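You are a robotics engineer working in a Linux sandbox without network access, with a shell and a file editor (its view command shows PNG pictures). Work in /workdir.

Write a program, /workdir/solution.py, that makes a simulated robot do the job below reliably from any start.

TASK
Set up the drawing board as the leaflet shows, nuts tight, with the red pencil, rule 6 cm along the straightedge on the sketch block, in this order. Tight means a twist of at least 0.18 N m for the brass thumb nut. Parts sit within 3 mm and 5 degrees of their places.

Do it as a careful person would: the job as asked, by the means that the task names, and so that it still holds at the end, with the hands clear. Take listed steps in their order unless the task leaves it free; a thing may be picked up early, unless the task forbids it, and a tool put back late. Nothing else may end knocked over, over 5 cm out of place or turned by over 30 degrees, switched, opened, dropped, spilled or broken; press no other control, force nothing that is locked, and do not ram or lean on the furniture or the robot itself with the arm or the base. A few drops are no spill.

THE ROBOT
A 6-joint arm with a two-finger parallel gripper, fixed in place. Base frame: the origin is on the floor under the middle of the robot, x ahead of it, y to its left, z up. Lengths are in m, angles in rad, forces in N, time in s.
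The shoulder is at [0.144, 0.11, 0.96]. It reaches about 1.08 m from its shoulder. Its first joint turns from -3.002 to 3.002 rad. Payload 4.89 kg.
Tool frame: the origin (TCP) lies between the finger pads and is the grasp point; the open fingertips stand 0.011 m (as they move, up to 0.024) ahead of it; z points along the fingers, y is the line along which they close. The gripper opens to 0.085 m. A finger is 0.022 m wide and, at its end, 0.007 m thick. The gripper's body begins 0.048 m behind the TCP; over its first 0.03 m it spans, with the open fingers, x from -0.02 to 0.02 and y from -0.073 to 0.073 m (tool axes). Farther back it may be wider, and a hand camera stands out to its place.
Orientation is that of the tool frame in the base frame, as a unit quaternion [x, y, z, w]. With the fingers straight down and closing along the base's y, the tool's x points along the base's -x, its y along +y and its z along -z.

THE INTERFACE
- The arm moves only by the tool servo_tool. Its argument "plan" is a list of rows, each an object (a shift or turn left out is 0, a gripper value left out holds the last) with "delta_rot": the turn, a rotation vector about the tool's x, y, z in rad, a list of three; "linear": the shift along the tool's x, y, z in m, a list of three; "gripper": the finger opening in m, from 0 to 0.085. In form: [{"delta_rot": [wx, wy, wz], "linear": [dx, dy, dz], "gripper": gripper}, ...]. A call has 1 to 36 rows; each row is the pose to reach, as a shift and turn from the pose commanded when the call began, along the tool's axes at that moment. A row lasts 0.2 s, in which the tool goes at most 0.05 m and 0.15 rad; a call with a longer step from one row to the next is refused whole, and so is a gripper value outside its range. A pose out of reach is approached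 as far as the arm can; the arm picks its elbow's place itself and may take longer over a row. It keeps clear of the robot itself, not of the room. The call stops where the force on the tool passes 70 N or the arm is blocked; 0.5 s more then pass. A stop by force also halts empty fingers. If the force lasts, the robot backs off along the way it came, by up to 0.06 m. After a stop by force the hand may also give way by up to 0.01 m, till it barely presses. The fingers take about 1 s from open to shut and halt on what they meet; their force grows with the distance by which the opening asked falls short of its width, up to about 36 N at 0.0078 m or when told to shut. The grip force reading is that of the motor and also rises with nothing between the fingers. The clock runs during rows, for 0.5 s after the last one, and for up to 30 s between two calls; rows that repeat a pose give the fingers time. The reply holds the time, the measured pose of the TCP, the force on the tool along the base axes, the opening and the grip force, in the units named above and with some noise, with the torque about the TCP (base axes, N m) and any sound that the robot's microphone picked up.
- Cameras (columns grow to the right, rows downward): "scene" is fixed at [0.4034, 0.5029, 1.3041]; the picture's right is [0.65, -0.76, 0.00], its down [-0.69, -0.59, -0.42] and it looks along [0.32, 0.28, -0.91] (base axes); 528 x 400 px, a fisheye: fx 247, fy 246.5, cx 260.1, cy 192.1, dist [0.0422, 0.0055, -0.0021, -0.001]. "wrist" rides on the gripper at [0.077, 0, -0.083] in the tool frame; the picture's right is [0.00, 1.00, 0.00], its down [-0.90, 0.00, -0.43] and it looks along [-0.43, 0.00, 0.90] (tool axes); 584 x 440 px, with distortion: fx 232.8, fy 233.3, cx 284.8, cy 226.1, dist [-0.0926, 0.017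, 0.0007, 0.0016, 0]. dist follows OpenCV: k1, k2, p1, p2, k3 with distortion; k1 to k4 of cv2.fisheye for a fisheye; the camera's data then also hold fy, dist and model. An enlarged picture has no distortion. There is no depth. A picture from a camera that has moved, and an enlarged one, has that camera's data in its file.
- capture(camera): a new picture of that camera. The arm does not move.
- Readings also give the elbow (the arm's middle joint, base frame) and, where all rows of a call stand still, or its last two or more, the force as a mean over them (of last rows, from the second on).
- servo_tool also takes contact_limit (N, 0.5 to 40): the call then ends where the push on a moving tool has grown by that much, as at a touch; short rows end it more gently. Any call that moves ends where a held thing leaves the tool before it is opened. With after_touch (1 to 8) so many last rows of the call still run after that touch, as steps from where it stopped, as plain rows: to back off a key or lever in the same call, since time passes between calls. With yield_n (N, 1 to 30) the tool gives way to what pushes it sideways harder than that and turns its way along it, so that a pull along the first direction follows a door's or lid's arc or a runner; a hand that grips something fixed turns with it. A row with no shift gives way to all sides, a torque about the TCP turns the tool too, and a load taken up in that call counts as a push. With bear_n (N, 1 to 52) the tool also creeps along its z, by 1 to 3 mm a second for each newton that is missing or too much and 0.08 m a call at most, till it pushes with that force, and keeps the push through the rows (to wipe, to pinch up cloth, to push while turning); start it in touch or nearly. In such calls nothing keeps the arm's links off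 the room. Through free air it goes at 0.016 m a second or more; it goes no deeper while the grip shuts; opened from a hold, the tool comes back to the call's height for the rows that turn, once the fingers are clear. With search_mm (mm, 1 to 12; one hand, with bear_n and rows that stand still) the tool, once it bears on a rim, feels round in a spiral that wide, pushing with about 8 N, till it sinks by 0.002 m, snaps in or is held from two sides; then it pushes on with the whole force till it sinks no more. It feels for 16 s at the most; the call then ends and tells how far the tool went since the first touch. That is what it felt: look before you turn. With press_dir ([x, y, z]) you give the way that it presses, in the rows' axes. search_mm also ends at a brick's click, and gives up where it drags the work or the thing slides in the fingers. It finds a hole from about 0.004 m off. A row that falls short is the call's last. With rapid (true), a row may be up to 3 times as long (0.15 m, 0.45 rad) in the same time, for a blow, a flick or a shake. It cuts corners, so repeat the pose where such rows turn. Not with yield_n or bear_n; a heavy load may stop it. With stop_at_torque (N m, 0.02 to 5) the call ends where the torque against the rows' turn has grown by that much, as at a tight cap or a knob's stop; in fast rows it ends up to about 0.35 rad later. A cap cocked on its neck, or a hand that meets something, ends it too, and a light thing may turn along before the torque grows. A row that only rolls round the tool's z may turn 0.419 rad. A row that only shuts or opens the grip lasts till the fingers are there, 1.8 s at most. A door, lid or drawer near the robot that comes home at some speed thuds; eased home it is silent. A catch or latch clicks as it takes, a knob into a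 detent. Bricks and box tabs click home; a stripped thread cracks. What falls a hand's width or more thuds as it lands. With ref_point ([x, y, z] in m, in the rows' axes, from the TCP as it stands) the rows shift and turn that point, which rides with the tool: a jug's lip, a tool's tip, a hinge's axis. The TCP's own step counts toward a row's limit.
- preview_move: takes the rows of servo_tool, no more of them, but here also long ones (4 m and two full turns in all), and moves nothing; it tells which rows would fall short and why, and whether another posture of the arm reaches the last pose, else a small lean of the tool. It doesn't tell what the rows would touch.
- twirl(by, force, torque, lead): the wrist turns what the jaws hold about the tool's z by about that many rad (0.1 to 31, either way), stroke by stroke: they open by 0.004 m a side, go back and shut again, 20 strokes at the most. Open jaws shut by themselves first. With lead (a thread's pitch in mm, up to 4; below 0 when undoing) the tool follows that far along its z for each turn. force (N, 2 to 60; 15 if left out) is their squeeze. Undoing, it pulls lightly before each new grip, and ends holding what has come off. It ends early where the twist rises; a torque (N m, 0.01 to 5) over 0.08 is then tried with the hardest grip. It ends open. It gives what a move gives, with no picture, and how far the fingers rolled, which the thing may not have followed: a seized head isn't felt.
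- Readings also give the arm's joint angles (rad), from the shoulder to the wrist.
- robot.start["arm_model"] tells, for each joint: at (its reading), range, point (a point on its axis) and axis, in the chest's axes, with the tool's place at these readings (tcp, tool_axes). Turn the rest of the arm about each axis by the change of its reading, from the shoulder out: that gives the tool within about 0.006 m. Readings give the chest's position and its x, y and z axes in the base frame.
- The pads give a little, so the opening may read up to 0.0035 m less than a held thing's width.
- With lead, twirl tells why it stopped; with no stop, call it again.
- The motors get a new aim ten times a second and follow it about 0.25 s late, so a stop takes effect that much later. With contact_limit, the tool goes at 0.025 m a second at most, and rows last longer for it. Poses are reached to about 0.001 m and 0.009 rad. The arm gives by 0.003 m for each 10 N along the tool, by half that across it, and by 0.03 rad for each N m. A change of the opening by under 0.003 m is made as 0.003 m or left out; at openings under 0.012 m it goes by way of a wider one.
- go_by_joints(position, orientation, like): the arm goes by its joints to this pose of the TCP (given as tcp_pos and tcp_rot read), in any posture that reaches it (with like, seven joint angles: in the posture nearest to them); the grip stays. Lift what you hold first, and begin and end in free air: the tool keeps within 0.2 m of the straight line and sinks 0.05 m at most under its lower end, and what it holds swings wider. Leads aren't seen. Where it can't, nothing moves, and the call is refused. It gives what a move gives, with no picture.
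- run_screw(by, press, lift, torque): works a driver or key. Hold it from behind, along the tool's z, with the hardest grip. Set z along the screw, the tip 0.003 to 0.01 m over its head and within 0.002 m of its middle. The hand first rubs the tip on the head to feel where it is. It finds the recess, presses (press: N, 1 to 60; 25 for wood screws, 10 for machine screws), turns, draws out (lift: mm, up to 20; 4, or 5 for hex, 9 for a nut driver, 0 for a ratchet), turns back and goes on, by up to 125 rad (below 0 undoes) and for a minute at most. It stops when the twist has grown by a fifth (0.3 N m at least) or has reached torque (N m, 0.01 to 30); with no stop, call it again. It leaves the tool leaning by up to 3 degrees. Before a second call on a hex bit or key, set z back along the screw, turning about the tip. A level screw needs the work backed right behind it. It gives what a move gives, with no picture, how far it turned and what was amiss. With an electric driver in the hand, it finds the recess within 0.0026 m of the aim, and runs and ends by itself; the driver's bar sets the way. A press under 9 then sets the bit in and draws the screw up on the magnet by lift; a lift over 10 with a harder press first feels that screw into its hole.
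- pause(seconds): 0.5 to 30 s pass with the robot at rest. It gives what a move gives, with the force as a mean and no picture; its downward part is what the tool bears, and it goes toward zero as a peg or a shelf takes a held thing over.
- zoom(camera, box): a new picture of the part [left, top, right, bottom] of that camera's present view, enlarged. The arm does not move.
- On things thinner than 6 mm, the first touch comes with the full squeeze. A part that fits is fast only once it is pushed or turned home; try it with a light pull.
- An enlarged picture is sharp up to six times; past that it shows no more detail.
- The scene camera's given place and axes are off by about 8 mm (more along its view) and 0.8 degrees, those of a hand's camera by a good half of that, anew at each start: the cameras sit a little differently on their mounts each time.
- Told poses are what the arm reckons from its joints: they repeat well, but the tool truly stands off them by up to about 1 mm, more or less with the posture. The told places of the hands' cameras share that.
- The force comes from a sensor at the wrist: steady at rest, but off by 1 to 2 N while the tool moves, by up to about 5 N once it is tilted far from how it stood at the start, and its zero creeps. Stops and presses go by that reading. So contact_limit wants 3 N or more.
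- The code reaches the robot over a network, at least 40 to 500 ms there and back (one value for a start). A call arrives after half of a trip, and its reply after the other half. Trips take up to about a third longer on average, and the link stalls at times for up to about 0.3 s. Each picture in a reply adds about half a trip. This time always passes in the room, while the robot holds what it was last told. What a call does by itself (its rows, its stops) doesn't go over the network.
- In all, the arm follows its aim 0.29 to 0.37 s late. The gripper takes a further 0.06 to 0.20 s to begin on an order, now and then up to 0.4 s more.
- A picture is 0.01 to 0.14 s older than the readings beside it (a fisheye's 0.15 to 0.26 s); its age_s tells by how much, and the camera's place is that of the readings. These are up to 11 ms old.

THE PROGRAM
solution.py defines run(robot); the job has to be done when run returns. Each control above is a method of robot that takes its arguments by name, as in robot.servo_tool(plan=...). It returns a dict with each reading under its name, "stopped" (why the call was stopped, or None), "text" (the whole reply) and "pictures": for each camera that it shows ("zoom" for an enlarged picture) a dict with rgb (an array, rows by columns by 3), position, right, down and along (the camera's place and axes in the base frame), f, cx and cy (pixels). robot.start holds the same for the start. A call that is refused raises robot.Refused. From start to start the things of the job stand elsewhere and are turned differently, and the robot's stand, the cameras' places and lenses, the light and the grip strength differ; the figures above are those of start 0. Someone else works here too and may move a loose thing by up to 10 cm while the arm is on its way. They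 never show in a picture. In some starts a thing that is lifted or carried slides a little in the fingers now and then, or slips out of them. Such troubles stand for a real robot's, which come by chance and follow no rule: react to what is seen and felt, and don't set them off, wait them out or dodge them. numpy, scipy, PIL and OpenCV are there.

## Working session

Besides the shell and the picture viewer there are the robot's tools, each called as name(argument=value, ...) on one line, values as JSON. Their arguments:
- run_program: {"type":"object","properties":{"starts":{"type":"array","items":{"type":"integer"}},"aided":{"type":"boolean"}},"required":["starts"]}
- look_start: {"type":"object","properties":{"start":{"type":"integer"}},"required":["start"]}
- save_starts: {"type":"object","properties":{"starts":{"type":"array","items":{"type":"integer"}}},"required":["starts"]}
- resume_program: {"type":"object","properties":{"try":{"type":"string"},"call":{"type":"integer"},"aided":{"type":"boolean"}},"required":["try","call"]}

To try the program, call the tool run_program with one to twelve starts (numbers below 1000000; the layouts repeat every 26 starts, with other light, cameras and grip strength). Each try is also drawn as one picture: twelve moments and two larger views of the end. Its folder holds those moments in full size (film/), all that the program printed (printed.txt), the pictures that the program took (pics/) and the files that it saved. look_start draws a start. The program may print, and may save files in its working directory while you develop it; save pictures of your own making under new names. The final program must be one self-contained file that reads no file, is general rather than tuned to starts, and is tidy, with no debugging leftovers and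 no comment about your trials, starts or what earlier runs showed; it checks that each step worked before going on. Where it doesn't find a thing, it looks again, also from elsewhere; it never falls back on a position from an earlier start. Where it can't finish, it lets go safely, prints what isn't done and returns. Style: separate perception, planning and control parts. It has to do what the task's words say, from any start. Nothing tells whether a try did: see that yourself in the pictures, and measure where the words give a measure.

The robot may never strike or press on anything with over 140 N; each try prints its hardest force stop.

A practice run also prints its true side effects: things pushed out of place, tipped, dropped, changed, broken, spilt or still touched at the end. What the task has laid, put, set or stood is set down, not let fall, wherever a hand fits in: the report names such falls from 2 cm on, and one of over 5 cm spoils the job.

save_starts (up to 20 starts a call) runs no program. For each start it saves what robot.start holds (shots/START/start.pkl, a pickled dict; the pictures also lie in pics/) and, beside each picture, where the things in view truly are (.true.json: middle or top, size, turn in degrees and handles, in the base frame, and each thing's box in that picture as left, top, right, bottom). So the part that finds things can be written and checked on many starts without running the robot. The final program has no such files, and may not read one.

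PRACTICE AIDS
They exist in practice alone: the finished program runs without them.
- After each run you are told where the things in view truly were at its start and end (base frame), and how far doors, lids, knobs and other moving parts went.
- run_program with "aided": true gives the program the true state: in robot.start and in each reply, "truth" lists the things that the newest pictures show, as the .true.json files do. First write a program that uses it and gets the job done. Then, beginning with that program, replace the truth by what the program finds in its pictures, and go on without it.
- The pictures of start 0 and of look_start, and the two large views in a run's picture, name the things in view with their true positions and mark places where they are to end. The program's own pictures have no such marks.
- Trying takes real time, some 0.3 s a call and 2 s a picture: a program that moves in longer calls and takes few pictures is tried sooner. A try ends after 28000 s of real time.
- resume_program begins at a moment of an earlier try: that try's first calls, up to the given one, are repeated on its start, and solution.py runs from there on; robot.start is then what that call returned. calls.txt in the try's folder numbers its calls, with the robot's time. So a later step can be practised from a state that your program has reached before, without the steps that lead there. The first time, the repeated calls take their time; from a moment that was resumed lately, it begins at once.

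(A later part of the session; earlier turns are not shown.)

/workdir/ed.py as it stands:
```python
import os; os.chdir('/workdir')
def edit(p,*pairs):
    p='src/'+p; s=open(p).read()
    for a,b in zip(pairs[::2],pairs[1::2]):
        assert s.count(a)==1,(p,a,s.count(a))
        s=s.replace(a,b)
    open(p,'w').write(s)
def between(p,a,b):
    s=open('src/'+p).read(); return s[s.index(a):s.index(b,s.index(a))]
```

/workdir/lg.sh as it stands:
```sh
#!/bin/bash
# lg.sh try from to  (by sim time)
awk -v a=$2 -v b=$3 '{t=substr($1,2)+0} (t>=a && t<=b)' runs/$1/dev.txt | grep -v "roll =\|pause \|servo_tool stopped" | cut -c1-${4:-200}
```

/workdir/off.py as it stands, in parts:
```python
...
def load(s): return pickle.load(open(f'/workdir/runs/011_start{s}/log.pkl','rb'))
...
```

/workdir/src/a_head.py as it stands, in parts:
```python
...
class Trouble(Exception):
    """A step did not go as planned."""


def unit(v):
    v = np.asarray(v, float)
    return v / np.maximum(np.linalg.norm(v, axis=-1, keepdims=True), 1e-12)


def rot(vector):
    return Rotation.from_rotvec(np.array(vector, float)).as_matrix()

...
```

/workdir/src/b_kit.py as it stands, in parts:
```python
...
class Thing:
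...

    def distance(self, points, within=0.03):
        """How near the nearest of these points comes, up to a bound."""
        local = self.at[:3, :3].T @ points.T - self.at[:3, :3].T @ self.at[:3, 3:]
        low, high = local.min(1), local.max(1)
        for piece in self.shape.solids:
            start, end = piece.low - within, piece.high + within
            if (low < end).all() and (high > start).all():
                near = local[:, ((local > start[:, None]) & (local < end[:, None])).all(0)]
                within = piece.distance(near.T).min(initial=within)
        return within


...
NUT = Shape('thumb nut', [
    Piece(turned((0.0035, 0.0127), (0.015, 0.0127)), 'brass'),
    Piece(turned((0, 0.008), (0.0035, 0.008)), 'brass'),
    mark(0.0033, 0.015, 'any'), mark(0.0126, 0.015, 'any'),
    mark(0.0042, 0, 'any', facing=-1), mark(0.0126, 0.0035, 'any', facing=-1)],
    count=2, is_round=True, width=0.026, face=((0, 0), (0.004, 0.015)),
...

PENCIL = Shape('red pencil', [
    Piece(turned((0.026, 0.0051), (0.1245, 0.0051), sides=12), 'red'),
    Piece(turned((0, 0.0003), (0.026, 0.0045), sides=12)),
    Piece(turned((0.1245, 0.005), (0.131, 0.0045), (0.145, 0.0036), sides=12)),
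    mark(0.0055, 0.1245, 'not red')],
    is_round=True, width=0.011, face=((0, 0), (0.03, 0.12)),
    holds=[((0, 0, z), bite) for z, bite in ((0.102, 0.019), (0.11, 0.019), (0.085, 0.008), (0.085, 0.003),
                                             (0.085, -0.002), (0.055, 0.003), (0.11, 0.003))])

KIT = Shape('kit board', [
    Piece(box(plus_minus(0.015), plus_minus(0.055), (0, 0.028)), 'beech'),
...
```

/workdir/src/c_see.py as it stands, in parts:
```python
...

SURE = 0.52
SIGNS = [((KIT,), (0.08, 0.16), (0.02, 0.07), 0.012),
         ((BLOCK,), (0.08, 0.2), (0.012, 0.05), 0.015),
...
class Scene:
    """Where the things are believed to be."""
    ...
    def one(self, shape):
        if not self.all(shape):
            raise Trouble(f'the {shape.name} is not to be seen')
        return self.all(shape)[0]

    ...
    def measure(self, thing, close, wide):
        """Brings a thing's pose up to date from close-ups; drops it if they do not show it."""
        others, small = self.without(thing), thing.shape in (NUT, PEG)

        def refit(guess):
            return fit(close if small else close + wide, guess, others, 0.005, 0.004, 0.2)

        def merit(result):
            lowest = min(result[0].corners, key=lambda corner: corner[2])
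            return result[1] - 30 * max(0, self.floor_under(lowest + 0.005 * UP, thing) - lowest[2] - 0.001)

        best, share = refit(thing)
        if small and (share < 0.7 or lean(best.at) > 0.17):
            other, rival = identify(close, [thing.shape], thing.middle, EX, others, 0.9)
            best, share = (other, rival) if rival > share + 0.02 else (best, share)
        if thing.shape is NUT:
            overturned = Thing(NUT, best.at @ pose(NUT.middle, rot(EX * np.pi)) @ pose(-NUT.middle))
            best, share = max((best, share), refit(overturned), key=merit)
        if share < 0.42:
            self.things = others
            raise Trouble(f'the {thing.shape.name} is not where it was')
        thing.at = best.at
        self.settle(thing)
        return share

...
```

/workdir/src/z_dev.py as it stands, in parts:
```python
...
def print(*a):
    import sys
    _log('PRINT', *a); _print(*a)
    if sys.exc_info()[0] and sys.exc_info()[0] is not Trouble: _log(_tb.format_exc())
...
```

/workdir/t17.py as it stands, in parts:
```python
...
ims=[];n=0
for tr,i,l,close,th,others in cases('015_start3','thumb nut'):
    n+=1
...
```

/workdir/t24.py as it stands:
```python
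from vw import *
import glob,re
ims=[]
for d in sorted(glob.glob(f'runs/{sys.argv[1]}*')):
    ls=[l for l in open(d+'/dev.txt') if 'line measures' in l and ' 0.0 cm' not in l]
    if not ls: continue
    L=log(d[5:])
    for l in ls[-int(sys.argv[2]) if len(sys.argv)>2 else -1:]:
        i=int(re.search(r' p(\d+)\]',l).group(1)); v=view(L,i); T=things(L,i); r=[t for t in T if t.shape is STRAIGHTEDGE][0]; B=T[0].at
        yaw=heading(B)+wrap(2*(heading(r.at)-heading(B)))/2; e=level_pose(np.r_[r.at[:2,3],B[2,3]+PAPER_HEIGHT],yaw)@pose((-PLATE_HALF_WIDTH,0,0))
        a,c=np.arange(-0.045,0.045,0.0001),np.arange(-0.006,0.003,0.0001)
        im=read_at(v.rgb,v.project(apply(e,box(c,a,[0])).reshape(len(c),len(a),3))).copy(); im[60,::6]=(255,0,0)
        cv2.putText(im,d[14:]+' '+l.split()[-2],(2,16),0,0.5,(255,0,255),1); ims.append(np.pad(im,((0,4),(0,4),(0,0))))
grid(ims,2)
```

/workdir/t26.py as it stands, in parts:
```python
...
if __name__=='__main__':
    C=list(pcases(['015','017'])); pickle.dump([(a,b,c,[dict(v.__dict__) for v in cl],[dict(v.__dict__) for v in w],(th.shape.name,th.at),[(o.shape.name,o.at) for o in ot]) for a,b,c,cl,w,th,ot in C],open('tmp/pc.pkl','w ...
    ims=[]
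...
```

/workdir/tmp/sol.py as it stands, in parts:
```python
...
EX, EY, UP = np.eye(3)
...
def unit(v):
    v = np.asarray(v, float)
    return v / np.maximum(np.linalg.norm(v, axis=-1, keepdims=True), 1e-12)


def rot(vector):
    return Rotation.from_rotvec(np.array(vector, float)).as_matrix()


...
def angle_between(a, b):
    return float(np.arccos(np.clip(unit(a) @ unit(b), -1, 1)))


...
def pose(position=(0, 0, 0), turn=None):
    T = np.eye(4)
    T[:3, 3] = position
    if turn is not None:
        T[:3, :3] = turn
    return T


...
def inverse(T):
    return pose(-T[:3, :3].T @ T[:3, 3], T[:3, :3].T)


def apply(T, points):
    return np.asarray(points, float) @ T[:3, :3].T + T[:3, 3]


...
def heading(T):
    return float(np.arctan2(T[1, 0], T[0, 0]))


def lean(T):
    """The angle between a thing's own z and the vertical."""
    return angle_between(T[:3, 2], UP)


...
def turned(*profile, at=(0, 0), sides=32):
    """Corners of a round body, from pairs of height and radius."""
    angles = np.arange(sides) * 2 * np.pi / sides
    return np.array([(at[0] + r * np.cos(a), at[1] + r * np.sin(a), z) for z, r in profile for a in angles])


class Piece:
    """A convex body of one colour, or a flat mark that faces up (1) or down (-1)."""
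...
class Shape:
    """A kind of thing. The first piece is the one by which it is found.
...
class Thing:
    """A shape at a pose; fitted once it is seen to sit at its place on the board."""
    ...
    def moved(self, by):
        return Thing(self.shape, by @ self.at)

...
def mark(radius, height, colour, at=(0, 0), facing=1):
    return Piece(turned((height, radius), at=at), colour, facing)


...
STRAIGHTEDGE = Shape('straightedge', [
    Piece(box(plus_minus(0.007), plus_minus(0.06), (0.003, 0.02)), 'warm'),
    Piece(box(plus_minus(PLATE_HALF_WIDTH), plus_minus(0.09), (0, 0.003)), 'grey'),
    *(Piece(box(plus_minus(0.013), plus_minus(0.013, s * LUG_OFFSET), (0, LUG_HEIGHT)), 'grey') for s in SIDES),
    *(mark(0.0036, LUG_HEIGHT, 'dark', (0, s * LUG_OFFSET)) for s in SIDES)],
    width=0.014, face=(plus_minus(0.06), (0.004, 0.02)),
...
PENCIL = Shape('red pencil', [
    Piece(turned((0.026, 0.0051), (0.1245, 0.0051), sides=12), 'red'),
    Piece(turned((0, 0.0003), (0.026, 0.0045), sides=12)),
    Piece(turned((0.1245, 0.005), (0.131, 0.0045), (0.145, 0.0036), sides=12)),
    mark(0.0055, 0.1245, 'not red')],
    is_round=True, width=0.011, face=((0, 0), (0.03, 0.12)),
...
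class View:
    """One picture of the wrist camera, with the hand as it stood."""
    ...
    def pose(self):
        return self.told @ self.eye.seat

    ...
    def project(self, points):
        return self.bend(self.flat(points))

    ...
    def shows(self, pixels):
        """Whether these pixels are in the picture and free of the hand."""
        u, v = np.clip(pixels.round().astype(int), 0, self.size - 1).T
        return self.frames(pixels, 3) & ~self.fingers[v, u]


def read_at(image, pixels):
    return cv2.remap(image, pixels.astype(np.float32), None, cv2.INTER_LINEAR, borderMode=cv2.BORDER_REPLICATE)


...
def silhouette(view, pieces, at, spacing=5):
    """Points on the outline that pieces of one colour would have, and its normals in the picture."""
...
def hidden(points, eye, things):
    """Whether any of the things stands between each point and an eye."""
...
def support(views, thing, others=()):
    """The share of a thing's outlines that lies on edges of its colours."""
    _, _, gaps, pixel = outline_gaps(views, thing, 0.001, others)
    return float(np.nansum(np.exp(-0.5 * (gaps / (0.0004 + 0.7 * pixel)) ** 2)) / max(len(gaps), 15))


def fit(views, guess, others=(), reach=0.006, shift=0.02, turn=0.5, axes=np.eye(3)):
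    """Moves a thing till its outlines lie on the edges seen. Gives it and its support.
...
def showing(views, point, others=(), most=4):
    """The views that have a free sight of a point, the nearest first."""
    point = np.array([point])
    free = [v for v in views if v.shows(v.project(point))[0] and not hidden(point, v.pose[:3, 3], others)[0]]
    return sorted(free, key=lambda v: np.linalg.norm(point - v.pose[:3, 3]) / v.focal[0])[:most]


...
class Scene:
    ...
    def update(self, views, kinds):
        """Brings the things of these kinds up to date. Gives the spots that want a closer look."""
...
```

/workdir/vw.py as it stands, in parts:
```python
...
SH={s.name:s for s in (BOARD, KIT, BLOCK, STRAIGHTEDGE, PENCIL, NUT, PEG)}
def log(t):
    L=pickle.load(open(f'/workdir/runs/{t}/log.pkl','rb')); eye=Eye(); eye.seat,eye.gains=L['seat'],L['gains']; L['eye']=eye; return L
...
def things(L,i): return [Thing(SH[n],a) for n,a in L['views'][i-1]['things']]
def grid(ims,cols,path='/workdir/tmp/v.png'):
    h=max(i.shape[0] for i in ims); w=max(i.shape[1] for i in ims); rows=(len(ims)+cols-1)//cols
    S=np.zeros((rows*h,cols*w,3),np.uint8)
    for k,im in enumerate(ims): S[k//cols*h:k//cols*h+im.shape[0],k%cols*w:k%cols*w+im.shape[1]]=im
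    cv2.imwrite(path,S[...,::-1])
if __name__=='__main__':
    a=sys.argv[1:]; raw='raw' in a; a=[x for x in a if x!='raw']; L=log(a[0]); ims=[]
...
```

```bash
cd /workdir && cat > t27.py <<'E'
from vw import *
def loadpc():
    out=[]
    for a,b,c,cl,w,th,ot in pickle.load(open('tmp/pc.pkl','rb')):
        def mk(d):
            v=View.__new__(View); v.__dict__.update(d); return v
        out.append((a,b,c,[mk(d) for d in cl],[mk(d) for d in w],Thing(SH[th[0]],th[1]),[Thing(SH[n],x) for n,x in ot]))
    return out
def rect(v,th):
    ax=th.at[:3,2]; side=unit(np.cross(ax,v.pose[:3,3]-th.middle))
    z,y=np.arange(-0.012,0.158,0.00015),np.arange(-0.009,0.009,0.00015)
    P=th.at[:3,3]+z[None,:,None]*ax+y[:,None,None]*side
    im=np.clip(read_at(v.rgb,v.project(P))*1.4,0,255).astype(np.uint8)
    for q in np.arange(-0.01,0.16,0.005): im[:8 if round(q*1000)%10 else 16,int((q+0.012)/0.00015)%im.shape[1]]=(0,255,0)
    return im
if __name__=='__main__':
    ims=[]
    for tr,i,l,close,wide,th,others in loadpc():
        if (tr,i) in [('017_start27',264),('017_start29',317),('017_start29',334),('017_start31',288),('017_start31',274),('017_start36',291),('015_start4',265),('015_start3',205)]:
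            v=max(close,key=lambda v:v.focal[0]*np.sin(angle_between(v.pose[:3,3]-th.middle,th.at[:3,2]))); im=rect(v,th); cv2.putText(im,f'{tr} {i}',(400,110),0,0.5,(255,255,0),1); ims.append(im)
    grid(ims,1)
E
python3 t27.py
```

```text
(no output)
```

View /workdir/tmp/v.png

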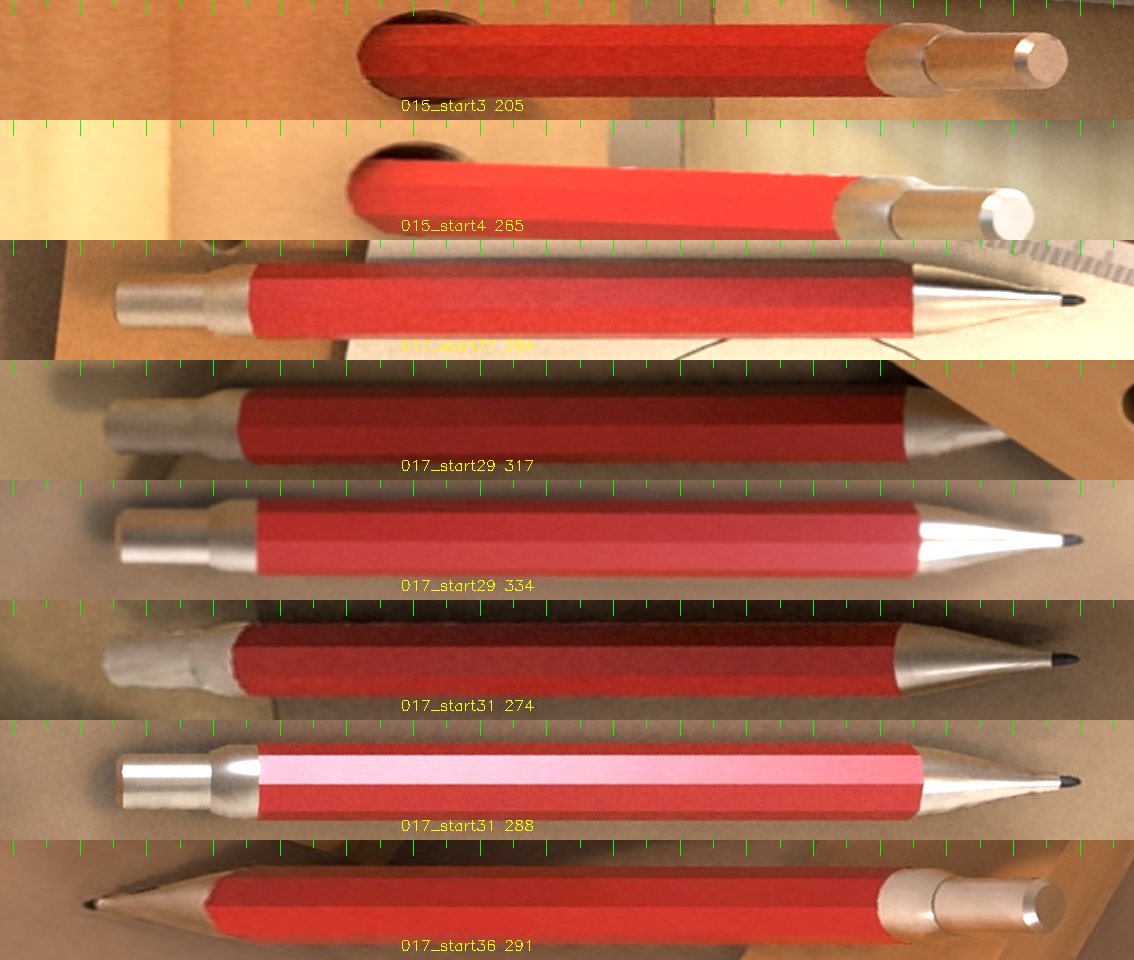

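```bash
cd /workdir && cat > t28.py <<'E'
from t27 import *
def pencil(r,z0,z1):
    return Shape('red pencil', [Piece(turned((z0, r), (z1, r), sides=12), 'red'),
    Piece(turned((0, 0.0003), (z0, 0.005), sides=12)),
    Piece(turned((z1, 0.0052), (0.145, 0.004), sides=12)),
    mark(r+0.0002, z1, 'not red')],is_round=True)
ENDS=Shape('ends',[Piece(turned((0, 0.0005),(0.0032,0.0011), (0.0246, 0.005), sides=16),'any'),Piece(turned((0.1245,0.0052),(0.131,0.0046),sides=16),'any'),Piece(turned((0.131,0.004),(0.145,0.004),sides=16),'any')],is_round=True)
C=loadpc(); S=[]
P0=PENCIL
for tr,i,l,close,wide,th,others in C:
    row=[]
    for sh in (P0,pencil(0.0054,0.025,0.124),pencil(0.0056,0.025,0.124),pencil(0.0058,0.025,0.124)):
        sol.PENCIL=sh
        a,s=fit(close+wide,Thing(sh,th.at),others,0.005,0.004,0.2); row.append(s)
        if len(row)==3: b=a
    S.append(row)
    for v in close: v.focal0=v.focal
    flip=b.at@pose(b.shape.middle,rot(EX*np.pi))@pose(-b.shape.middle)
    print(tr[:3],tr[9:],i,f'l{np.degrees(lean(b.at)):.0f}',np.round(row,2),'ends %.2f %.2f'%(support(close,Thing(ENDS,b.at),others+[Thing(Shape('',b.shape.pieces[:1]),b.at)]),support(close,Thing(ENDS,flip),others+[Thing(Shape('',b.shape.pieces[:1]),b.at)])))
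print(np.mean(S,0),np.min(S,0))
E
python3 t28.py
```

```text
015 10 207 l2 [0.72 0.76 0.74 0.72] ends 0.63 0.41
015 10 227 l1 [0.7  0.73 0.76 0.73] ends 0.45 0.42
015 11 203 l2 [0.75 0.87 0.91 0.86] ends 0.61 0.39
015 11 223 l2 [0.77 0.85 0.88 0.86] ends 0.58 0.41
015 2 211 l3 [0.69 0.73 0.74 0.63] ends 0.39 0.38
015 2 231 l4 [0.71 0.68 0.71 0.69] ends 0.45 0.37
015 3 205 l2 [0.74 0.87 0.9  0.81] ends 0.50 0.33
015 3 225 l3 [0.69 0.75 0.77 0.77] ends 0.52 0.36
015 4 245 l2 [0.65 0.68 0.67 0.63] ends 0.68 0.44
015 4 265 l3 [0.56 0.67 0.6  0.59] ends 0.60 0.44
015 5 207 l2 [0.8  0.93 0.9  0.81] ends 0.67 0.45
015 5 227 l1 [0.8  0.91 0.92 0.86] ends 0.74 0.45
015 6 203 l2 [0.81 0.92 0.89 0.81] ends 0.62 0.35
015 6 225 l2 [0.79 0.9  0.9  0.84] ends 0.57 0.34
015 6 245 l1 [0.64 0.83 0.88 0.87] ends 0.60 0.30
015 7 207 l2 [0.76 0.86 0.89 0.86] ends 0.64 0.37
015 7 227 l0 [0.7  0.86 0.9  0.88] ends 0.63 0.38
015 8 224 l3 [0.68 0.77 0.77 0.68] ends 0.66 0.38
015 8 246 l4 [0.63 0.77 0.75 0.73] ends 0.60 0.33
015 8 266 l1 [0.71 0.82 0.83 0.84] ends 0.54 0.37
015 9 203 l2 [0.71 0.79 0.83 0.75] ends 0.52 0.40
015 9 223 l3 [0.75 0.88 0.92 0.87] ends 0.60 0.34
017 27 236 l2 [0.74 0.78 0.78 0.72] ends 0.65 0.41
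017 27 242 l2 [0.69 0.74 0.74 0.67] ends 0.60 0.42
017 27 264 l90 [0.69 0.77 0.82 0.82] ends 0.57 0.59
017 27 270 l90 [0.68 0.74 0.81 0.77] ends 0.60 0.55
017 27 301 l4 [0.7  0.73 0.69 0.65] ends 0.00 0.71
017 27 307 l3 [0.63 0.69 0.69 0.67] ends 0.37 0.71
017 27 331 l0 [0.69 0.69 0.7  0.69] ends 0.40 0.59
017 27 337 l0 [0.72 0.8  0.81 0.77] ends 0.41 0.63
017 29 289 l2 [0.7  0.82 0.83 0.8 ] ends 0.59 0.43
017 29 295 l2 [0.72 0.86 0.87 0.81] ends 0.59 0.40
017 29 317 l90 [0.8  0.75 0.8  0.8 ] ends 0.46 0.55
017 29 323 l89 [0.78 0.77 0.8  0.8 ] ends 0.48 0.53
017 29 334 l90 [0.66 0.72 0.75 0.79] ends 0.44 0.73
017 29 340 l90 [0.72 0.69 0.73 0.76] ends 0.36 0.72
017 29 350 l4 [0.71 0.79 0.79 0.69] ends 0.35 0.60
017 29 356 l4 [0.7  0.79 0.77 0.69] ends 0.38 0.59
017 31 246 l2 [0.78 0.91 0.92 0.87] ends 0.74 0.44
017 31 252 l2 [0.78 0.92 0.91 0.82] ends 0.76 0.41
017 31 274 l90 [0.75 0.83 0.86 0.85] ends 0.00 0.59
017 31 280 l90 [0.76 0.83 0.87 0.85] ends 0.00 0.62
017 31 288 l90 [0.7  0.83 0.87 0.9 ] ends 0.44 0.68
017 31 294 l90 [0.68 0.78 0.88 0.92] ends 0.46 0.69
017 31 302 l90 [0.71 0.79 0.88 0.91] ends 0.46 0.66
017 31 308 l90 [0.67 0.77 0.88 0.91] ends 0.46 0.65
017 36 263 l2 [0.55 0.66 0.63 0.63] ends 0.81 0.39
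017 36 269 l2 [0.6  0.66 0.65 0.59] ends 0.54 0.44
017 36 291 l71 [0.71 0.8  0.77 0.78] ends 0.45 0.48
017 36 297 l71 [0.63 0.74 0.81 0.76] ends 0.40 0.44
017 36 305 l3 [0.58 0.63 0.7  0.65] ends 0.43 0.36
017 36 311 l3 [0.55 0.62 0.62 0.59] ends 0.74 0.45
017 36 335 l2 [0.65 0.67 0.66 0.6 ] ends 0.36 0.36
017 36 341 l3 [0.64 0.65 0.65 0.65] ends 0.33 0.35
[0.6999 0.7791 0.7961 0.7639] [0.5464 0.6226 0.6048 0.5898]
```

```bash
cd /workdir && cat > t28.py <<'E'
from t27 import *
def pencil(r,z0,z1):
    return Shape('red pencil', [Piece(turned((z0, r), (z1, r), sides=12), 'red'),
    Piece(turned((0, 0.0003), (z0, 0.005), sides=12)),
    Piece(turned((z1, 0.0052), (0.145, 0.004), sides=12)),
    mark(r+0.0002, z1, 'not red')],is_round=True)
sh=sol.PENCIL=pencil(0.0055,0.025,0.124)
C=loadpc(); out=[]
for tr,i,l,close,wide,th,others in C:
    b,s=fit(close+wide,Thing(sh,th.at),others,0.005,0.004,0.2); out.append(b.at)
pickle.dump(out,open('tmp/pc_at.pkl','wb'))
E
python3 t28.py; cat > t29.py <<'E'
from t27 import *
C=loadpc(); A=pickle.load(open('tmp/pc_at.pkl','rb'))
REV={('017_start27',264),('017_start27',270),('017_start27',301),('017_start27',307),('017_start27',331),('017_start27',337)}|{('017_start29',i) for i in (317,323,334,340,350,356)}|{('017_start31',i) for i in (274,280,288,294,302,308)}
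CONE=Piece(turned((0, 0.0005),(0.0032,0.0011), (0.0246, 0.005), sides=16),'any'); BUT=Piece(turned((0.131,0.004),(0.145,0.004),sides=16),'any')
mid=np.array([0,0,0.0745])
def contrast(views,at,others):
    tot=[]
    for v in views:
        eye=v.pose[:3,3]
        for piece in (CONE,BUT):
            P,N=silhouette(v,[piece],at,2); z=apply(inverse(at),P)[:,2]; k=(np.abs(z-0.0745)>0.058)&v.shows(v.project(P))
            if k.any(): k&=~hidden(P,eye,others)
            if k.sum()<4: continue
            P,N=P[k],N[k]; px=v.project(P); mm=0.001*v.focal[0]/np.linalg.norm(eye-P.mean(0))
            best=0
            for dx,dy in itertools.product(np.linspace(-1,1,5)*mm,repeat=2):
                q=px+(dx,dy); st=np.array([-1.5,1.5]); c=np.log(read_at(v.smooth,q[:,None]+st[None,:,None]*N[:,None])+5)
                best=max(best,np.minimum(np.linalg.norm(c[:,0]-c[:,1],axis=1),0.4).mean())
            tot.append(best)
    return np.mean(tot) if tot else 0
def lead(views,at,others):
    out=[]
    for v in views:
        eye=v.pose[:3,3]; tip=apply(at,(0,0,0.0015))
        if not showing([v],tip,others): continue
        side=unit(np.cross(at[:3,2],eye-tip)); z,y=np.arange(-0.002,0.0021,0.0005),np.arange(-0.003,0.0031,0.00025)
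        P=tip+z[:,None,None]*at[:3,2]+y[None,:,None]*side
        g=np.log(read_at(v.smooth,v.project(P)).mean(2)+5); g=(g[:-2]+g[1:-1]+g[2:])/3
        out.append((np.minimum(g[:,:-14],g[:,14:])-g[:,7:-7]).max())
    return out
for (tr,i,l,close,wide,th,others),at in zip(C,A):
    flip=at@pose(mid,rot(EX*np.pi))@pose(-mid)
    if (tr,i) in REV: at,flip=flip,at
    print(tr[:3],tr[9:],i,f'l{np.degrees(lean(at)):.0f}','contrast %.2f %.2f'%(contrast(close,at,others),contrast(close,flip,others)),np.round(lead(close,at,others),2),np.round(lead(close,flip,others),2))
E
python3 t29.py
```

```text
015 10 207 l2 contrast 0.25 0.13 [] [0.05 0.05 0.02]
015 10 227 l1 contrast 0.28 0.13 [] [0.02 0.04 0.  ]
015 11 203 l2 contrast 0.31 0.12 [] [0.06 0.01 0.58]
015 11 223 l2 contrast 0.27 0.12 [] [0.06 0.01 0.  ]
015 2 211 l3 contrast 0.31 0.16 [] [-0.    0.05]
015 2 231 l4 contrast 0.29 0.12 [] [0.01]
015 3 205 l2 contrast 0.26 0.14 [] [0.18 0.08 0.  ]
015 3 225 l3 contrast 0.27 0.13 [] [ 0.1 -0.   0. ]
015 4 245 l2 contrast 0.24 0.13 [] [0.12 0.23 0.01]
015 4 265 l3 contrast 0.25 0.13 [] [-0. -0.]
015 5 207 l2 contrast 0.31 0.14 [] [0.   0.07 0.01]
015 5 227 l1 contrast 0.31 0.15 [] [ 0.11 -0.05  0.  ]
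015 6 203 l2 contrast 0.30 0.12 [] [0.28 0.06 0.01]
015 6 225 l2 contrast 0.30 0.13 [] [0.23 0.07 0.01]
015 6 245 l1 contrast 0.30 0.11 [] [ 0.06 -0.    0.01]
015 7 207 l2 contrast 0.30 0.14 [] [ 0.03 -0.    0.01]
015 7 227 l0 contrast 0.30 0.13 [] [0.01 0.   0.02]
015 8 224 l3 contrast 0.34 0.16 [] [ 0.01 -0.  ]
015 8 246 l4 contrast 0.32 0.15 [] [0.01 0.  ]
015 8 266 l1 contrast 0.34 0.17 [] [ 0.02 -0.  ]
015 9 203 l2 contrast 0.27 0.14 [] [0.34 0.14 0.02]
015 9 223 l3 contrast 0.29 0.13 [] [ 0.03 -0.02  0.02]
017 27 236 l2 contrast 0.27 0.13 [] [0.06 0.02 0.02]
017 27 242 l2 contrast 0.27 0.12 [] [0.01 0.02 0.11]
017 27 264 l90 contrast 0.30 0.22 [0.99 1.2  0.83] [-0.01  0.1   0.07]
017 27 270 l90 contrast 0.29 0.21 [0.95 1.16 1.2 ] [ 0.09 -0.03  0.12]
017 27 301 l176 contrast 0.32 0.12 [1.17 1.35 0.94] []
017 27 307 l177 contrast 0.30 0.10 [1.02 1.28 1.17] []
017 27 331 l180 contrast 0.27 0.10 [1.22 1.29 1.06] []
017 27 337 l180 contrast 0.27 0.11 [1.07 1.34 1.21] []
017 29 289 l2 contrast 0.30 0.13 [] [-0.02  0.14  0.01]
017 29 295 l2 contrast 0.27 0.12 [] [ 0.01  0.15 -0.04]
017 29 317 l90 contrast 0.35 0.23 [0.47 0.76] [ 0.1   0.13 -0.03]
017 29 323 l90 contrast 0.35 0.24 [0.68 0.4 ] [-0.03  0.08  0.11]
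017 29 334 l90 contrast 0.31 0.19 [0.43 0.9  0.47] [0.03 0.07 0.07]
017 29 340 l90 contrast 0.32 0.19 [0.46 0.42 0.88] [0.03 0.02 0.07]
017 29 350 l176 contrast 0.32 0.12 [0.71 1.28 1.18] []
017 29 356 l176 contrast 0.30 0.13 [1.29 1.32 0.7 ] []
017 31 246 l2 contrast 0.29 0.13 [] [ 0. -0.]
017 31 252 l2 contrast 0.30 0.12 [] [ 0.01 -0.  ]
017 31 274 l90 contrast 0.34 0.21 [0.85 0.54 0.84] [ 0.02 -0.03 -0.01]
017 31 280 l90 contrast 0.34 0.21 [0.88 0.45 0.83] [ 0.05 -0.06  0.01]
017 31 288 l90 contrast 0.30 0.18 [0.65 0.64 0.85] [ 0.02  0.02 -0.01]
017 31 294 l90 contrast 0.31 0.18 [0.87 0.62 0.7 ] [-0.01  0.02  0.02]
017 31 302 l90 contrast 0.32 0.18 [0.65 0.67 0.81] [ 0.04  0.03 -0.  ]
017 31 308 l90 contrast 0.31 0.18 [0.79 0.65 0.69] [0.01 0.03 0.02]
017 36 263 l2 contrast 0.19 0.13 [] [0.28 0.05 0.02]
017 36 269 l2 contrast 0.21 0.13 [] [0.04 0.05 0.28]
017 36 291 l70 contrast 0.28 0.21 [0.68 0.47] [0.   0.02 0.01]
017 36 297 l71 contrast 0.28 0.21 [0.46 0.67] [0.01 0.02 0.  ]
017 36 305 l3 contrast 0.15 0.14 [] [0.04 0.  ]
017 36 311 l3 contrast 0.19 0.15 [] [0.   0.04 0.35]
017 36 335 l2 contrast 0.17 0.12 [] [0.01 0.03 0.01]
017 36 341 l2 contrast 0.15 0.12 [] [0.   0.04 0.02]
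```

```bash
cd /workdir && python3 t24.py 015; for s in 3 7; do awk '/take = red pencil/{f=1} f' runs/015_start$s/dev.txt | head -16 | cut -c1-170; done; awk '/take = red pencil/{n++} n>=3' runs/017_start36/dev.txt | grep -v "examine\|survey\|track\|return_p" | head -20 | cut -c1-170
```

```text
[1087 c490 p206] take = red pencil [ 136.1 -220.2  -16.2] lean 1.7 yaw 0.3 s0.51 w 0.0108 load [ -1.0069   0.     107.4526]
[1093 c492 p207] regard s0.7 shift [ 0.6678 -0.3655  0.0865] turn [0.  0.4 0. ]
[1100 c495 p207]    servo_tool stopped in row 12: the force on the tool changed by as much  [0.6711, 0.3087, 0.8715] F [0.0, 0.1, -0.1] M [-0.01, -0.05, -0.01] w 0.0108 {
[1100 c495 p207] touch = True red pencil [-24.1 -32.3   4.6] lean 0.3 yaw -0.2
[1102 c497 p207]    pause  [0.6714, 0.309, 0.8734] F [0.26, 0.05, -0.78] M [0.03, -0.02, -0.01] w 0.0108 {}
[1105 c499 p207]    pause  [0.6714, 0.309, 0.8734] F [0.32, 0.01, -0.8] M [0.05, -0.01, -0.01] w 0.0108 {}
[1108 c501 p207]    pause  [0.6722, 0.309, 0.8731] F [-0.69, -0.14, -0.81] M [-0.04, 0.1, -0.04] w 0.0108 {}
[1111 c502 p207]    servo_tool  [0.6721, 0.3091, 0.8714] F [-0.51, 0.03, 2.38] M [-0.05, 0.16, -0.01] w 0.0108 {}
[1119 c503 p207]    servo_tool  [0.6729, 0.3714, 0.8714] F [-1.38, -2.18, 3.43] M [-0.13, 0.11, -0.02] w 0.0108 {}
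[1127 c506 p208] regard s0.83 shift [0.4632 0.0325 0.3467] turn [-0.   0.2  0. ]
[1148 c512 p208]    servo_tool stopped in row 25: the force on the tool changed by as much  [0.8298, 0.119, 0.8503] F [0.4, 0.1, 0.4] M [-0.01, -0.03, 0.0] w 0.0108 {}
[1148 c512 p208] touch = True red pencil [ 136.4 -220.5  -17. ] lean 0.2 yaw -0.2
[1152 c514 p208] touch = False [0.8296 0.1194 0.88  ]
[1153 c515 p208] rule_line = False
[1153 c515 p208] rule_line > 
[1170 c528 p217] track_board = True [0.6956 0.3401 0.7594] yaw -0.37 s0.63
[995 c501 p208] take = red pencil [ 138.4 -218.8  -15.7] lean 1.8 yaw 0.5 s0.56 w 0.0109 load [  0.7475  -0.     107.3247]
[1000 c503 p209] regard s0.65 shift [0.4113 0.0268 0.4654] turn [ 0.   0.2 -0. ]
[1005 c505 p209]    servo_tool stopped in row 11: the force on the tool changed by as much  [0.5692, 0.2585, 0.8721] F [0.3, 0.9, 1.2] M [-0.12, 0.06, -0.03] w 0.0109 {}
[1005 c505 p209] touch = True red pencil [-24.4 -31.6   4.7] lean 0.2 yaw 0.2
[1007 c507 p209]    pause  [0.5691, 0.2584, 0.874] F [0.5, 0.33, 0.87] M [-0.03, 0.08, -0.05] w 0.0109 {}
[1010 c509 p209]    pause  [0.5691, 0.2584, 0.874] F [0.46, 0.35, 0.85] M [-0.05, 0.08, -0.05] w 0.0109 {}
[1012 c511 p209]    pause  [0.5702, 0.2587, 0.8741] F [0.4, 0.14, 0.92] M [0.0, 0.03, -0.04] w 0.0109 {}
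[1015 c513 p209]    pause  [0.5708, 0.2583, 0.8738] F [-0.02, 0.19, 0.64] M [-0.03, 0.07, -0.06] w 0.0109 {}
[1017 c515 p209]    pause  [0.5715, 0.2584, 0.8738] F [-0.97, -0.28, 0.55] M [-0.01, 0.12, -0.04] w 0.0109 {}
[1019 c516 p209]    servo_tool  [0.5714, 0.2585, 0.8721] F [-0.74, 0.1, 2.1] M [-0.02, 0.01, -0.03] w 0.0109 {}
[1027 c517 p209]    servo_tool  [0.5713, 0.3209, 0.8721] F [0.73, -0.37, 2.74] M [-0.01, 0.06, -0.04] w 0.0109 {}
[1035 c520 p210] regard s0.84 shift [0.6398 0.3836 0.7365] turn [ 0.   0.3 -0. ]
[1051 c524 p210]    servo_tool stopped in row 24: the force on the tool changed by as much  [0.7309, 0.0698, 0.8524] F [0.5, 0.7, 1.5] M [-0.09, 0.07, -0.02] w 0.0109 {}
[1051 c524 p210] touch = True red pencil [ 138.1 -218.2  -15.7] lean 0.3 yaw 0.6
[1054 c526 p210] touch = False [0.7304 0.0695 0.8819]
[1056 c527 p210] rule_line = False
[1277 c714 p312] take = red pencil [ 136.7 -219.5  -16.2] lean 2.1 yaw 0.2 s0.67 w 0.0112 load [ -0.6242   0.     106.9839]
[1283 c716 p313] regard s0.71 shift [ 0.049   0.0713 -0.3242] turn [ 0. -0.  0.]
[1288 c719 p313]    servo_tool stopped in row 11: the force on the tool changed by as much  [0.6696, 0.2088, 0.8715] F [-0.8, 0.1, 0.1] M [0.03, -0.13, 0.03] w 0.0112 {}
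[1288 c719 p313] touch = True red pencil [-24.  -31.7   5.2] lean 0.3 yaw 0.1
[1291 c721 p313]    pause  [0.6697, 0.2086, 0.8734] F [-0.97, 0.17, -0.79] M [0.03, -0.15, 0.01] w 0.0112 {}
[1293 c723 p313]    pause  [0.6697, 0.2086, 0.8734] F [-0.97, 0.17, -0.86] M [0.04, -0.15, 0.01] w 0.0112 {}
[1296 c725 p313]    pause  [0.6702, 0.2092, 0.8733] F [-1.84, 0.02, -0.82] M [0.01, -0.07, 0.01] w 0.0112 {}
[1298 c726 p313]    servo_tool  [0.6707, 0.2083, 0.8714] F [-2.07, 0.32, 2.46] M [-0.02, -0.1, 0.03] w 0.0112 {}
[1306 c727 p313]    servo_tool  [0.6711, 0.2716, 0.8713] F [-1.35, -1.75, 2.96] M [-0.07, -0.17, 0.01] w 0.0112 {}
[1307 c728 p313] park > red pencil [ 136.8 -219.9  -16.2] lean 0.0 yaw -44.5
[1314 c730 p314] regard s0.78 shift [ 1.2398 -0.0426 -0.214 ] turn [0.  0.8 0. ]
[1331 c735 p314]    servo_tool stopped in row 24: the force on the tool changed by as much  [0.8302, 0.0201, 0.8504] F [-0.9, 0.2, -0.5] M [0.04, -0.12, 0.03] w 0.0109 {}
[1331 c735 p314] touch = True red pencil [ 137.1 -219.7  -15.7] lean 0.3 yaw -44.5
[1334 c737 p314] touch = False [0.8294 0.0198 0.8803]
[1336 c738 p314] rule_line = False
[1336 c738 p314] rule_line > 
[1352 c754 p325] PRINT The line measures 5.1 cm.
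[1386 c780 p341] take > slope 3>0 open 0.025 yaw -30>-30 grasp [  0.    0.  107.2]
[1396 c785 p342] touch = False [0.8342 0.0183 0.8505]
[1400 c787 p342] take = red pencil [ 135.4 -218.3  -16.2] lean 3.0 yaw 0.2 s0.57 w 0.0115 load [  0.4167   0.     107.2561]
```

View /workdir/tmp/v.png

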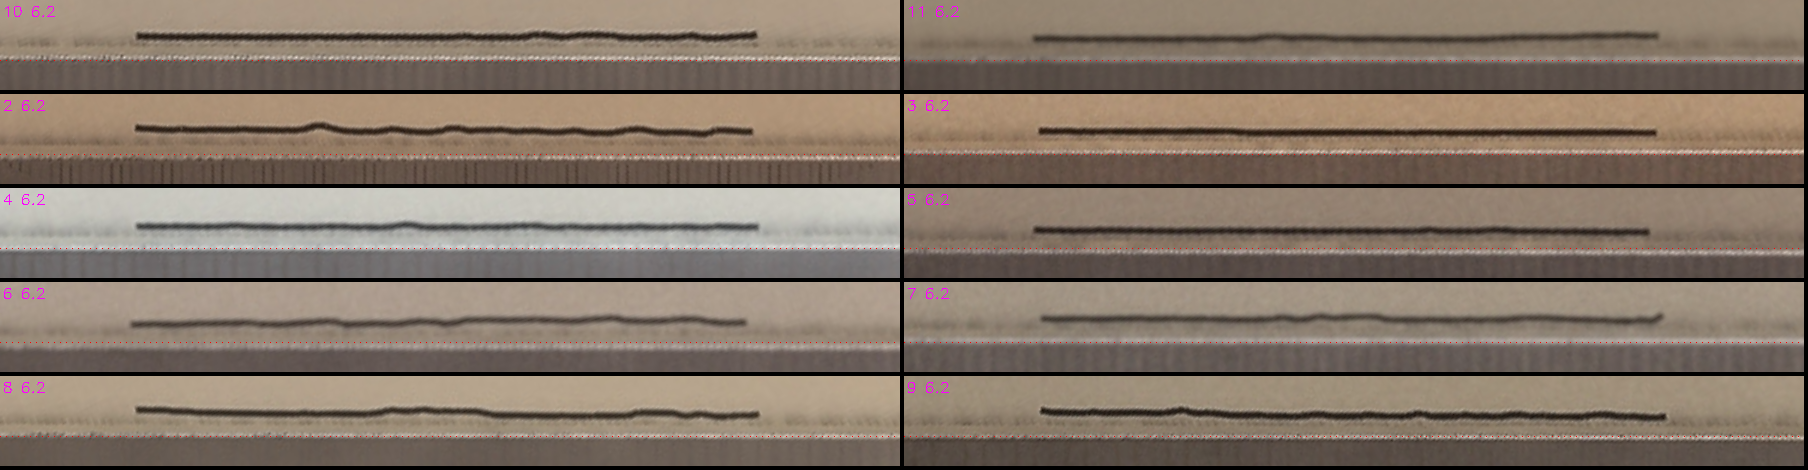

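```bash
cd /workdir && cp -r src tmp/src_017 && cat > e1.py <<'E'
from ed import *
edit('a_head.py','''    """A step did not go as planned."""
''','''    """A step did not go as planned."""


class Blocked(Trouble):
    """A thing is not to be found or got at, which another try seldom changes."""


class Impasse(Exception):
    """The job cannot go on."""
''')
edit('b_kit.py',
between('b_kit.py',"PENCIL = Shape(","KIT = Shape("),
'''PENCIL = Shape('red pencil', [
    Piece(turned((0.025, 0.0055), (0.124, 0.0055), sides=12), 'red'),
    Piece(turned((0, 0.0005), (0.025, 0.005), sides=12)),
    Piece(turned((0.124, 0.0052), (0.131, 0.0046), (0.145, 0.004), sides=12)),
    mark(0.0057, 0.124, 'not red')],
    is_round=True, width=0.011, face=((0, 0), (0.026, 0.123)),
    holds=[((0, 0, z), bite) for z, bite in ((0.102, 0.019), (0.11, 0.019), (0.085, 0.008), (0.085, 0.003),
                                             (0.085, -0.002), (0.055, 0.003), (0.118, 0.003), (0.031, 0.003))])

''',
'''    def distance(self, points, within=0.03):
''','''    def overturned(self):
        return Thing(self.shape, self.at @ pose(self.shape.middle, rot(EX * np.pi)) @ pose(-self.shape.middle))

    def distance(self, points, within=0.03):
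''')
edit('c_see.py',
'''SURE = 0.52
''','''def lead_darkness(views, pencil, others):
    """How much darker than its surroundings the spot is where a pencil's lead would be; middling if it is hidden."""
    axis, lead, found = pencil.at[:3, 2], apply(pencil.at, (0, 0, 0.0015)), []
    for view in showing(views, lead, others):
        side = unit(np.cross(axis, view.pose[:3, 3] - lead))
        spots = lead + np.linspace(-0.002, 0.002, 9)[:, None, None] * axis + np.outer(np.linspace(-0.003, 0.003, 25), side)
        light = cv2.blur(np.log(read_at(view.smooth, view.project(spots)).mean(2) + 5), (1, 3))
        found.append((np.minimum(light[:, :-14], light[:, 14:]) - light[:, 7:-7]).max())
    return np.percentile(found, 25) if found else 0.2


SURE = 0.52
''',
'''        if thing.shape is NUT:
            overturned = Thing(NUT, best.at @ pose(NUT.middle, rot(EX * np.pi)) @ pose(-NUT.middle))
            best, share = max((best, share), refit(overturned), key=merit)
''','''        if thing.shape is NUT:
            best, share = max((best, share), refit(best.overturned()), key=merit)
        if thing.shape is PENCIL:
            best = max(best, best.overturned(), key=lambda pencil: lead_darkness(close, pencil, others))
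''',
'''            raise Trouble(f'the {shape.name} is not to be seen')''','''            raise Blocked(f'the {shape.name} is not to be seen')''')
E
python3 e1.py; ./lg.sh 017_start29 880 1200 210 | grep -v "touch =\|regard" | head -60
```

```text
[903 c469 p178] survey = red pencil [ 134.5 -218.5  -16.8] lean 1.8 yaw -5.2; peg [-112.   -11.4    4.9] lean 86.2 yaw 47.1; peg [ -40.  -185.4  -20.6] lean 0.8 yaw -0.4
[912 c478 p184] track_board = True [0.6969 0.3399 0.7594] yaw -0.11 s0.6
[912 c478 p184] examine = peg [-111.7  -11.     5.3] lean 87.3 yaw 54.4 s0.71
[912 c478 p184] take > slope 57>30 open 0.029 yaw -27>30 grasp [-17.5106   0.      51.3292]
[933 c487 p185] take = peg [-111.8  -10.3    5.3] lean 87.3 yaw -27.3 s0.95 w 0.0148 load [10.3987 -0.     52.4648]
[945 c491 p187] track_board = True [0.6964 0.3398 0.7593] yaw -0.01 s0.75
[945 c492 p188] sight_lug = off [ 0.2589 -0.1069 -0.    ] s0.81
[992 c515 p191]    servo_tool  [0.6812, 0.4347, 0.8001] F [-0.55, -0.49, 5.67] M [-0.02, -0.12, 0.0] w 0.0148 {}
[997 c518 p191] fit_part = False
[997 c518 p191] push_in_peg = False
[997 c518 p191] push_in_peg > 
[1010 c531 p200] track_board = True [0.6969 0.3399 0.7593] yaw -0.13 s0.63
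[1010 c531 p200] PRINT Mishap: the straightedge is not where it was.
[1010 c531 p200] recover > 
[1016 c534 p200] push_in_peg > 
[1027 c542 p204] survey = straightedge [-5.4  0.6  4.7] lean 0.6 yaw 177.0
[1038 c554 p213] track_board = True [0.6968 0.3399 0.7593] yaw -0.10 s0.66
[1038 c554 p213] examine = straightedge [-6.   0.6  5. ] lean 0.0 yaw 177.1 s0.71
[1038 c554 p213] fit_part > 
[1049 c563 p219] track_board = True [0.697  0.3401 0.7593] yaw -0.08 s0.68
[1049 c563 p219] examine = peg [ -0.  103.4  -9.5] lean 0.0 yaw 32.2 s0.72
[1049 c563 p219] fit_part = True
[1049 c563 p219] push_in_peg = True
[1049 c563 p219] push_in_peg > 
[1059 c575 p228] track_board = True [0.697  0.3401 0.7593] yaw -0.10 s0.68
[1059 c575 p228] examine = straightedge [-6.2  0.5  5. ] lean 0.0 yaw 177.0 s0.71
[1059 c575 p228] fit_part > 
[1072 c583 p232] survey = red pencil [ 134.5 -218.7  -16.8] lean 1.8 yaw -5.2; peg [ -40.  -185.6  -20.6] lean 0.8 yaw -0.4
[1082 c592 p238] examine = peg [ -40.3 -184.6  -20.2] lean 0.0 yaw -0.2 s0.85
[1082 c592 p238] take > slope 0>0 open 0.029 yaw 0>15 grasp [ 0.      0.     53.1647]
[1095 c599 p239] take = peg [ -40.4 -184.   -20.2] lean 0.0 yaw 0.1 s0.91 w 0.0148 load [-0.4367  0.     53.0162]
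[1098 c602 p241] track_board = True [0.6964 0.34   0.7593] yaw -0.06 s0.67
[1098 c603 p242] sight_lug = off [ 0.0454  0.5524 -0.    ] s0.85
[1117 c613 p242] fit_part = False
[1117 c613 p242] push_in_peg = False
[1117 c613 p242] push_in_peg > 
[1129 c626 p251] track_board = True [0.6969 0.34   0.7593] yaw -0.09 s0.61
[1129 c626 p251] PRINT Mishap: the straightedge is not where it was.
[1129 c626 p251] recover > 
[1135 c629 p251] push_in_peg > 
[1147 c637 p255] survey = straightedge [-0.5 -9.9  5.6] lean 2.9 yaw -179.9
[1158 c649 p264] track_board = True [0.697  0.3399 0.7593] yaw -0.11 s0.68
[1158 c649 p264] examine = straightedge [ -0.8 -10.5   5. ] lean 0.0 yaw -179.8 s0.51
[1158 c649 p264] fit_part > 
[1169 c658 p270] track_board = True [0.6969 0.3397 0.7593] yaw -0.12 s0.61
[1169 c658 p270] examine = peg [  -0.2 -102.9  -10.4] lean 0.0 yaw 14.7 s0.83
[1169 c658 p270] fit_part = True
[1169 c658 p270] push_in_peg = True
[1169 c658 p270] rule_line > 
[1179 c670 p279] track_board = True [0.697  0.3399 0.7593] yaw -0.07 s0.67
[1179 c670 p279] examine = straightedge [ -0.6 -10.7   5. ] lean 0.0 yaw -179.8 s0.51
[1193 c678 p283] survey = red pencil [ 134.4 -218.6  -16.8] lean 1.8 yaw -5.2
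[1193 c678 p283] return_pencil > 
```

```bash
cd /workdir && cat > e2.py <<'E'
from ed import *
edit('c_see.py',
'''        def refit(guess):
            return fit(close if small else close + wide, guess, others, 0.005, 0.004, 0.2)
''','''        def refit(guess, reach=0.005):
            return fit(close if small else close + wide, guess, others, reach, 0.8 * reach, 0.2)
''',
'''        if thing.shape is NUT:
            best, share = max((best, share), refit(best.overturned()), key=merit)
''','''        if share < 0.62 and not thing.shape.is_round:
            slid = [refit(thing.moved(pose(thing.at[:3, 1] * by)), 0.01) for by in (-0.01, 0, 0.01)]
            best, share = max((best, share), *slid, key=lambda result: result[1])
        if thing.shape is NUT:
            best, share = max((best, share), refit(best.overturned()), key=merit)
''')
E
python3 e2.py; cat > t30.py <<'E'
from vw import *
L=log('017_start29')
for i in (200,213,251,264,279):
    vs=[view(L,j) for j in range(i-8,i+1)]; wide=vs[0::3]; close=[v for v in vs if v not in wide]
    T=things(L,i); sc=Scene(T[0].at); sc.things=T; th=sc.one(STRAIGHTEDGE); t0=time.time(); a=(inverse(sc.board)@th.at)
    try: s=sc.measure(th,close,wide)
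    except Trouble as e: s=e
    r=inverse(sc.board)@th.at; print(i,a[:3,3]*1000,r[:3,3]*1000,np.degrees(heading(r)).round(1),s,round(time.time()-t0,1))
E
python3 t30.py
```

```text
200 [0.3216 0.1426 5.    ] [-5.5235  0.8453  5.    ] 177.0 0.7299726718394571 2.8
213 [-5.3526  0.6446  4.7421] [-6.1171  0.5787  5.    ] 177.1 0.7133126581387136 0.9
251 [-6.1797  0.521   5.    ] [0.0456 0.2827 5.    ] -179.8 0.7334543410233989 3.2
264 [-0.4898 -9.9056  5.6103] [-1.1266  0.3387  5.    ] -179.8 0.693717399278024 3.4
279 [ -0.7833 -10.4669   5.    ] [-1.1126  0.8453  5.    ] -179.7 0.6928528861026741 3.2
```

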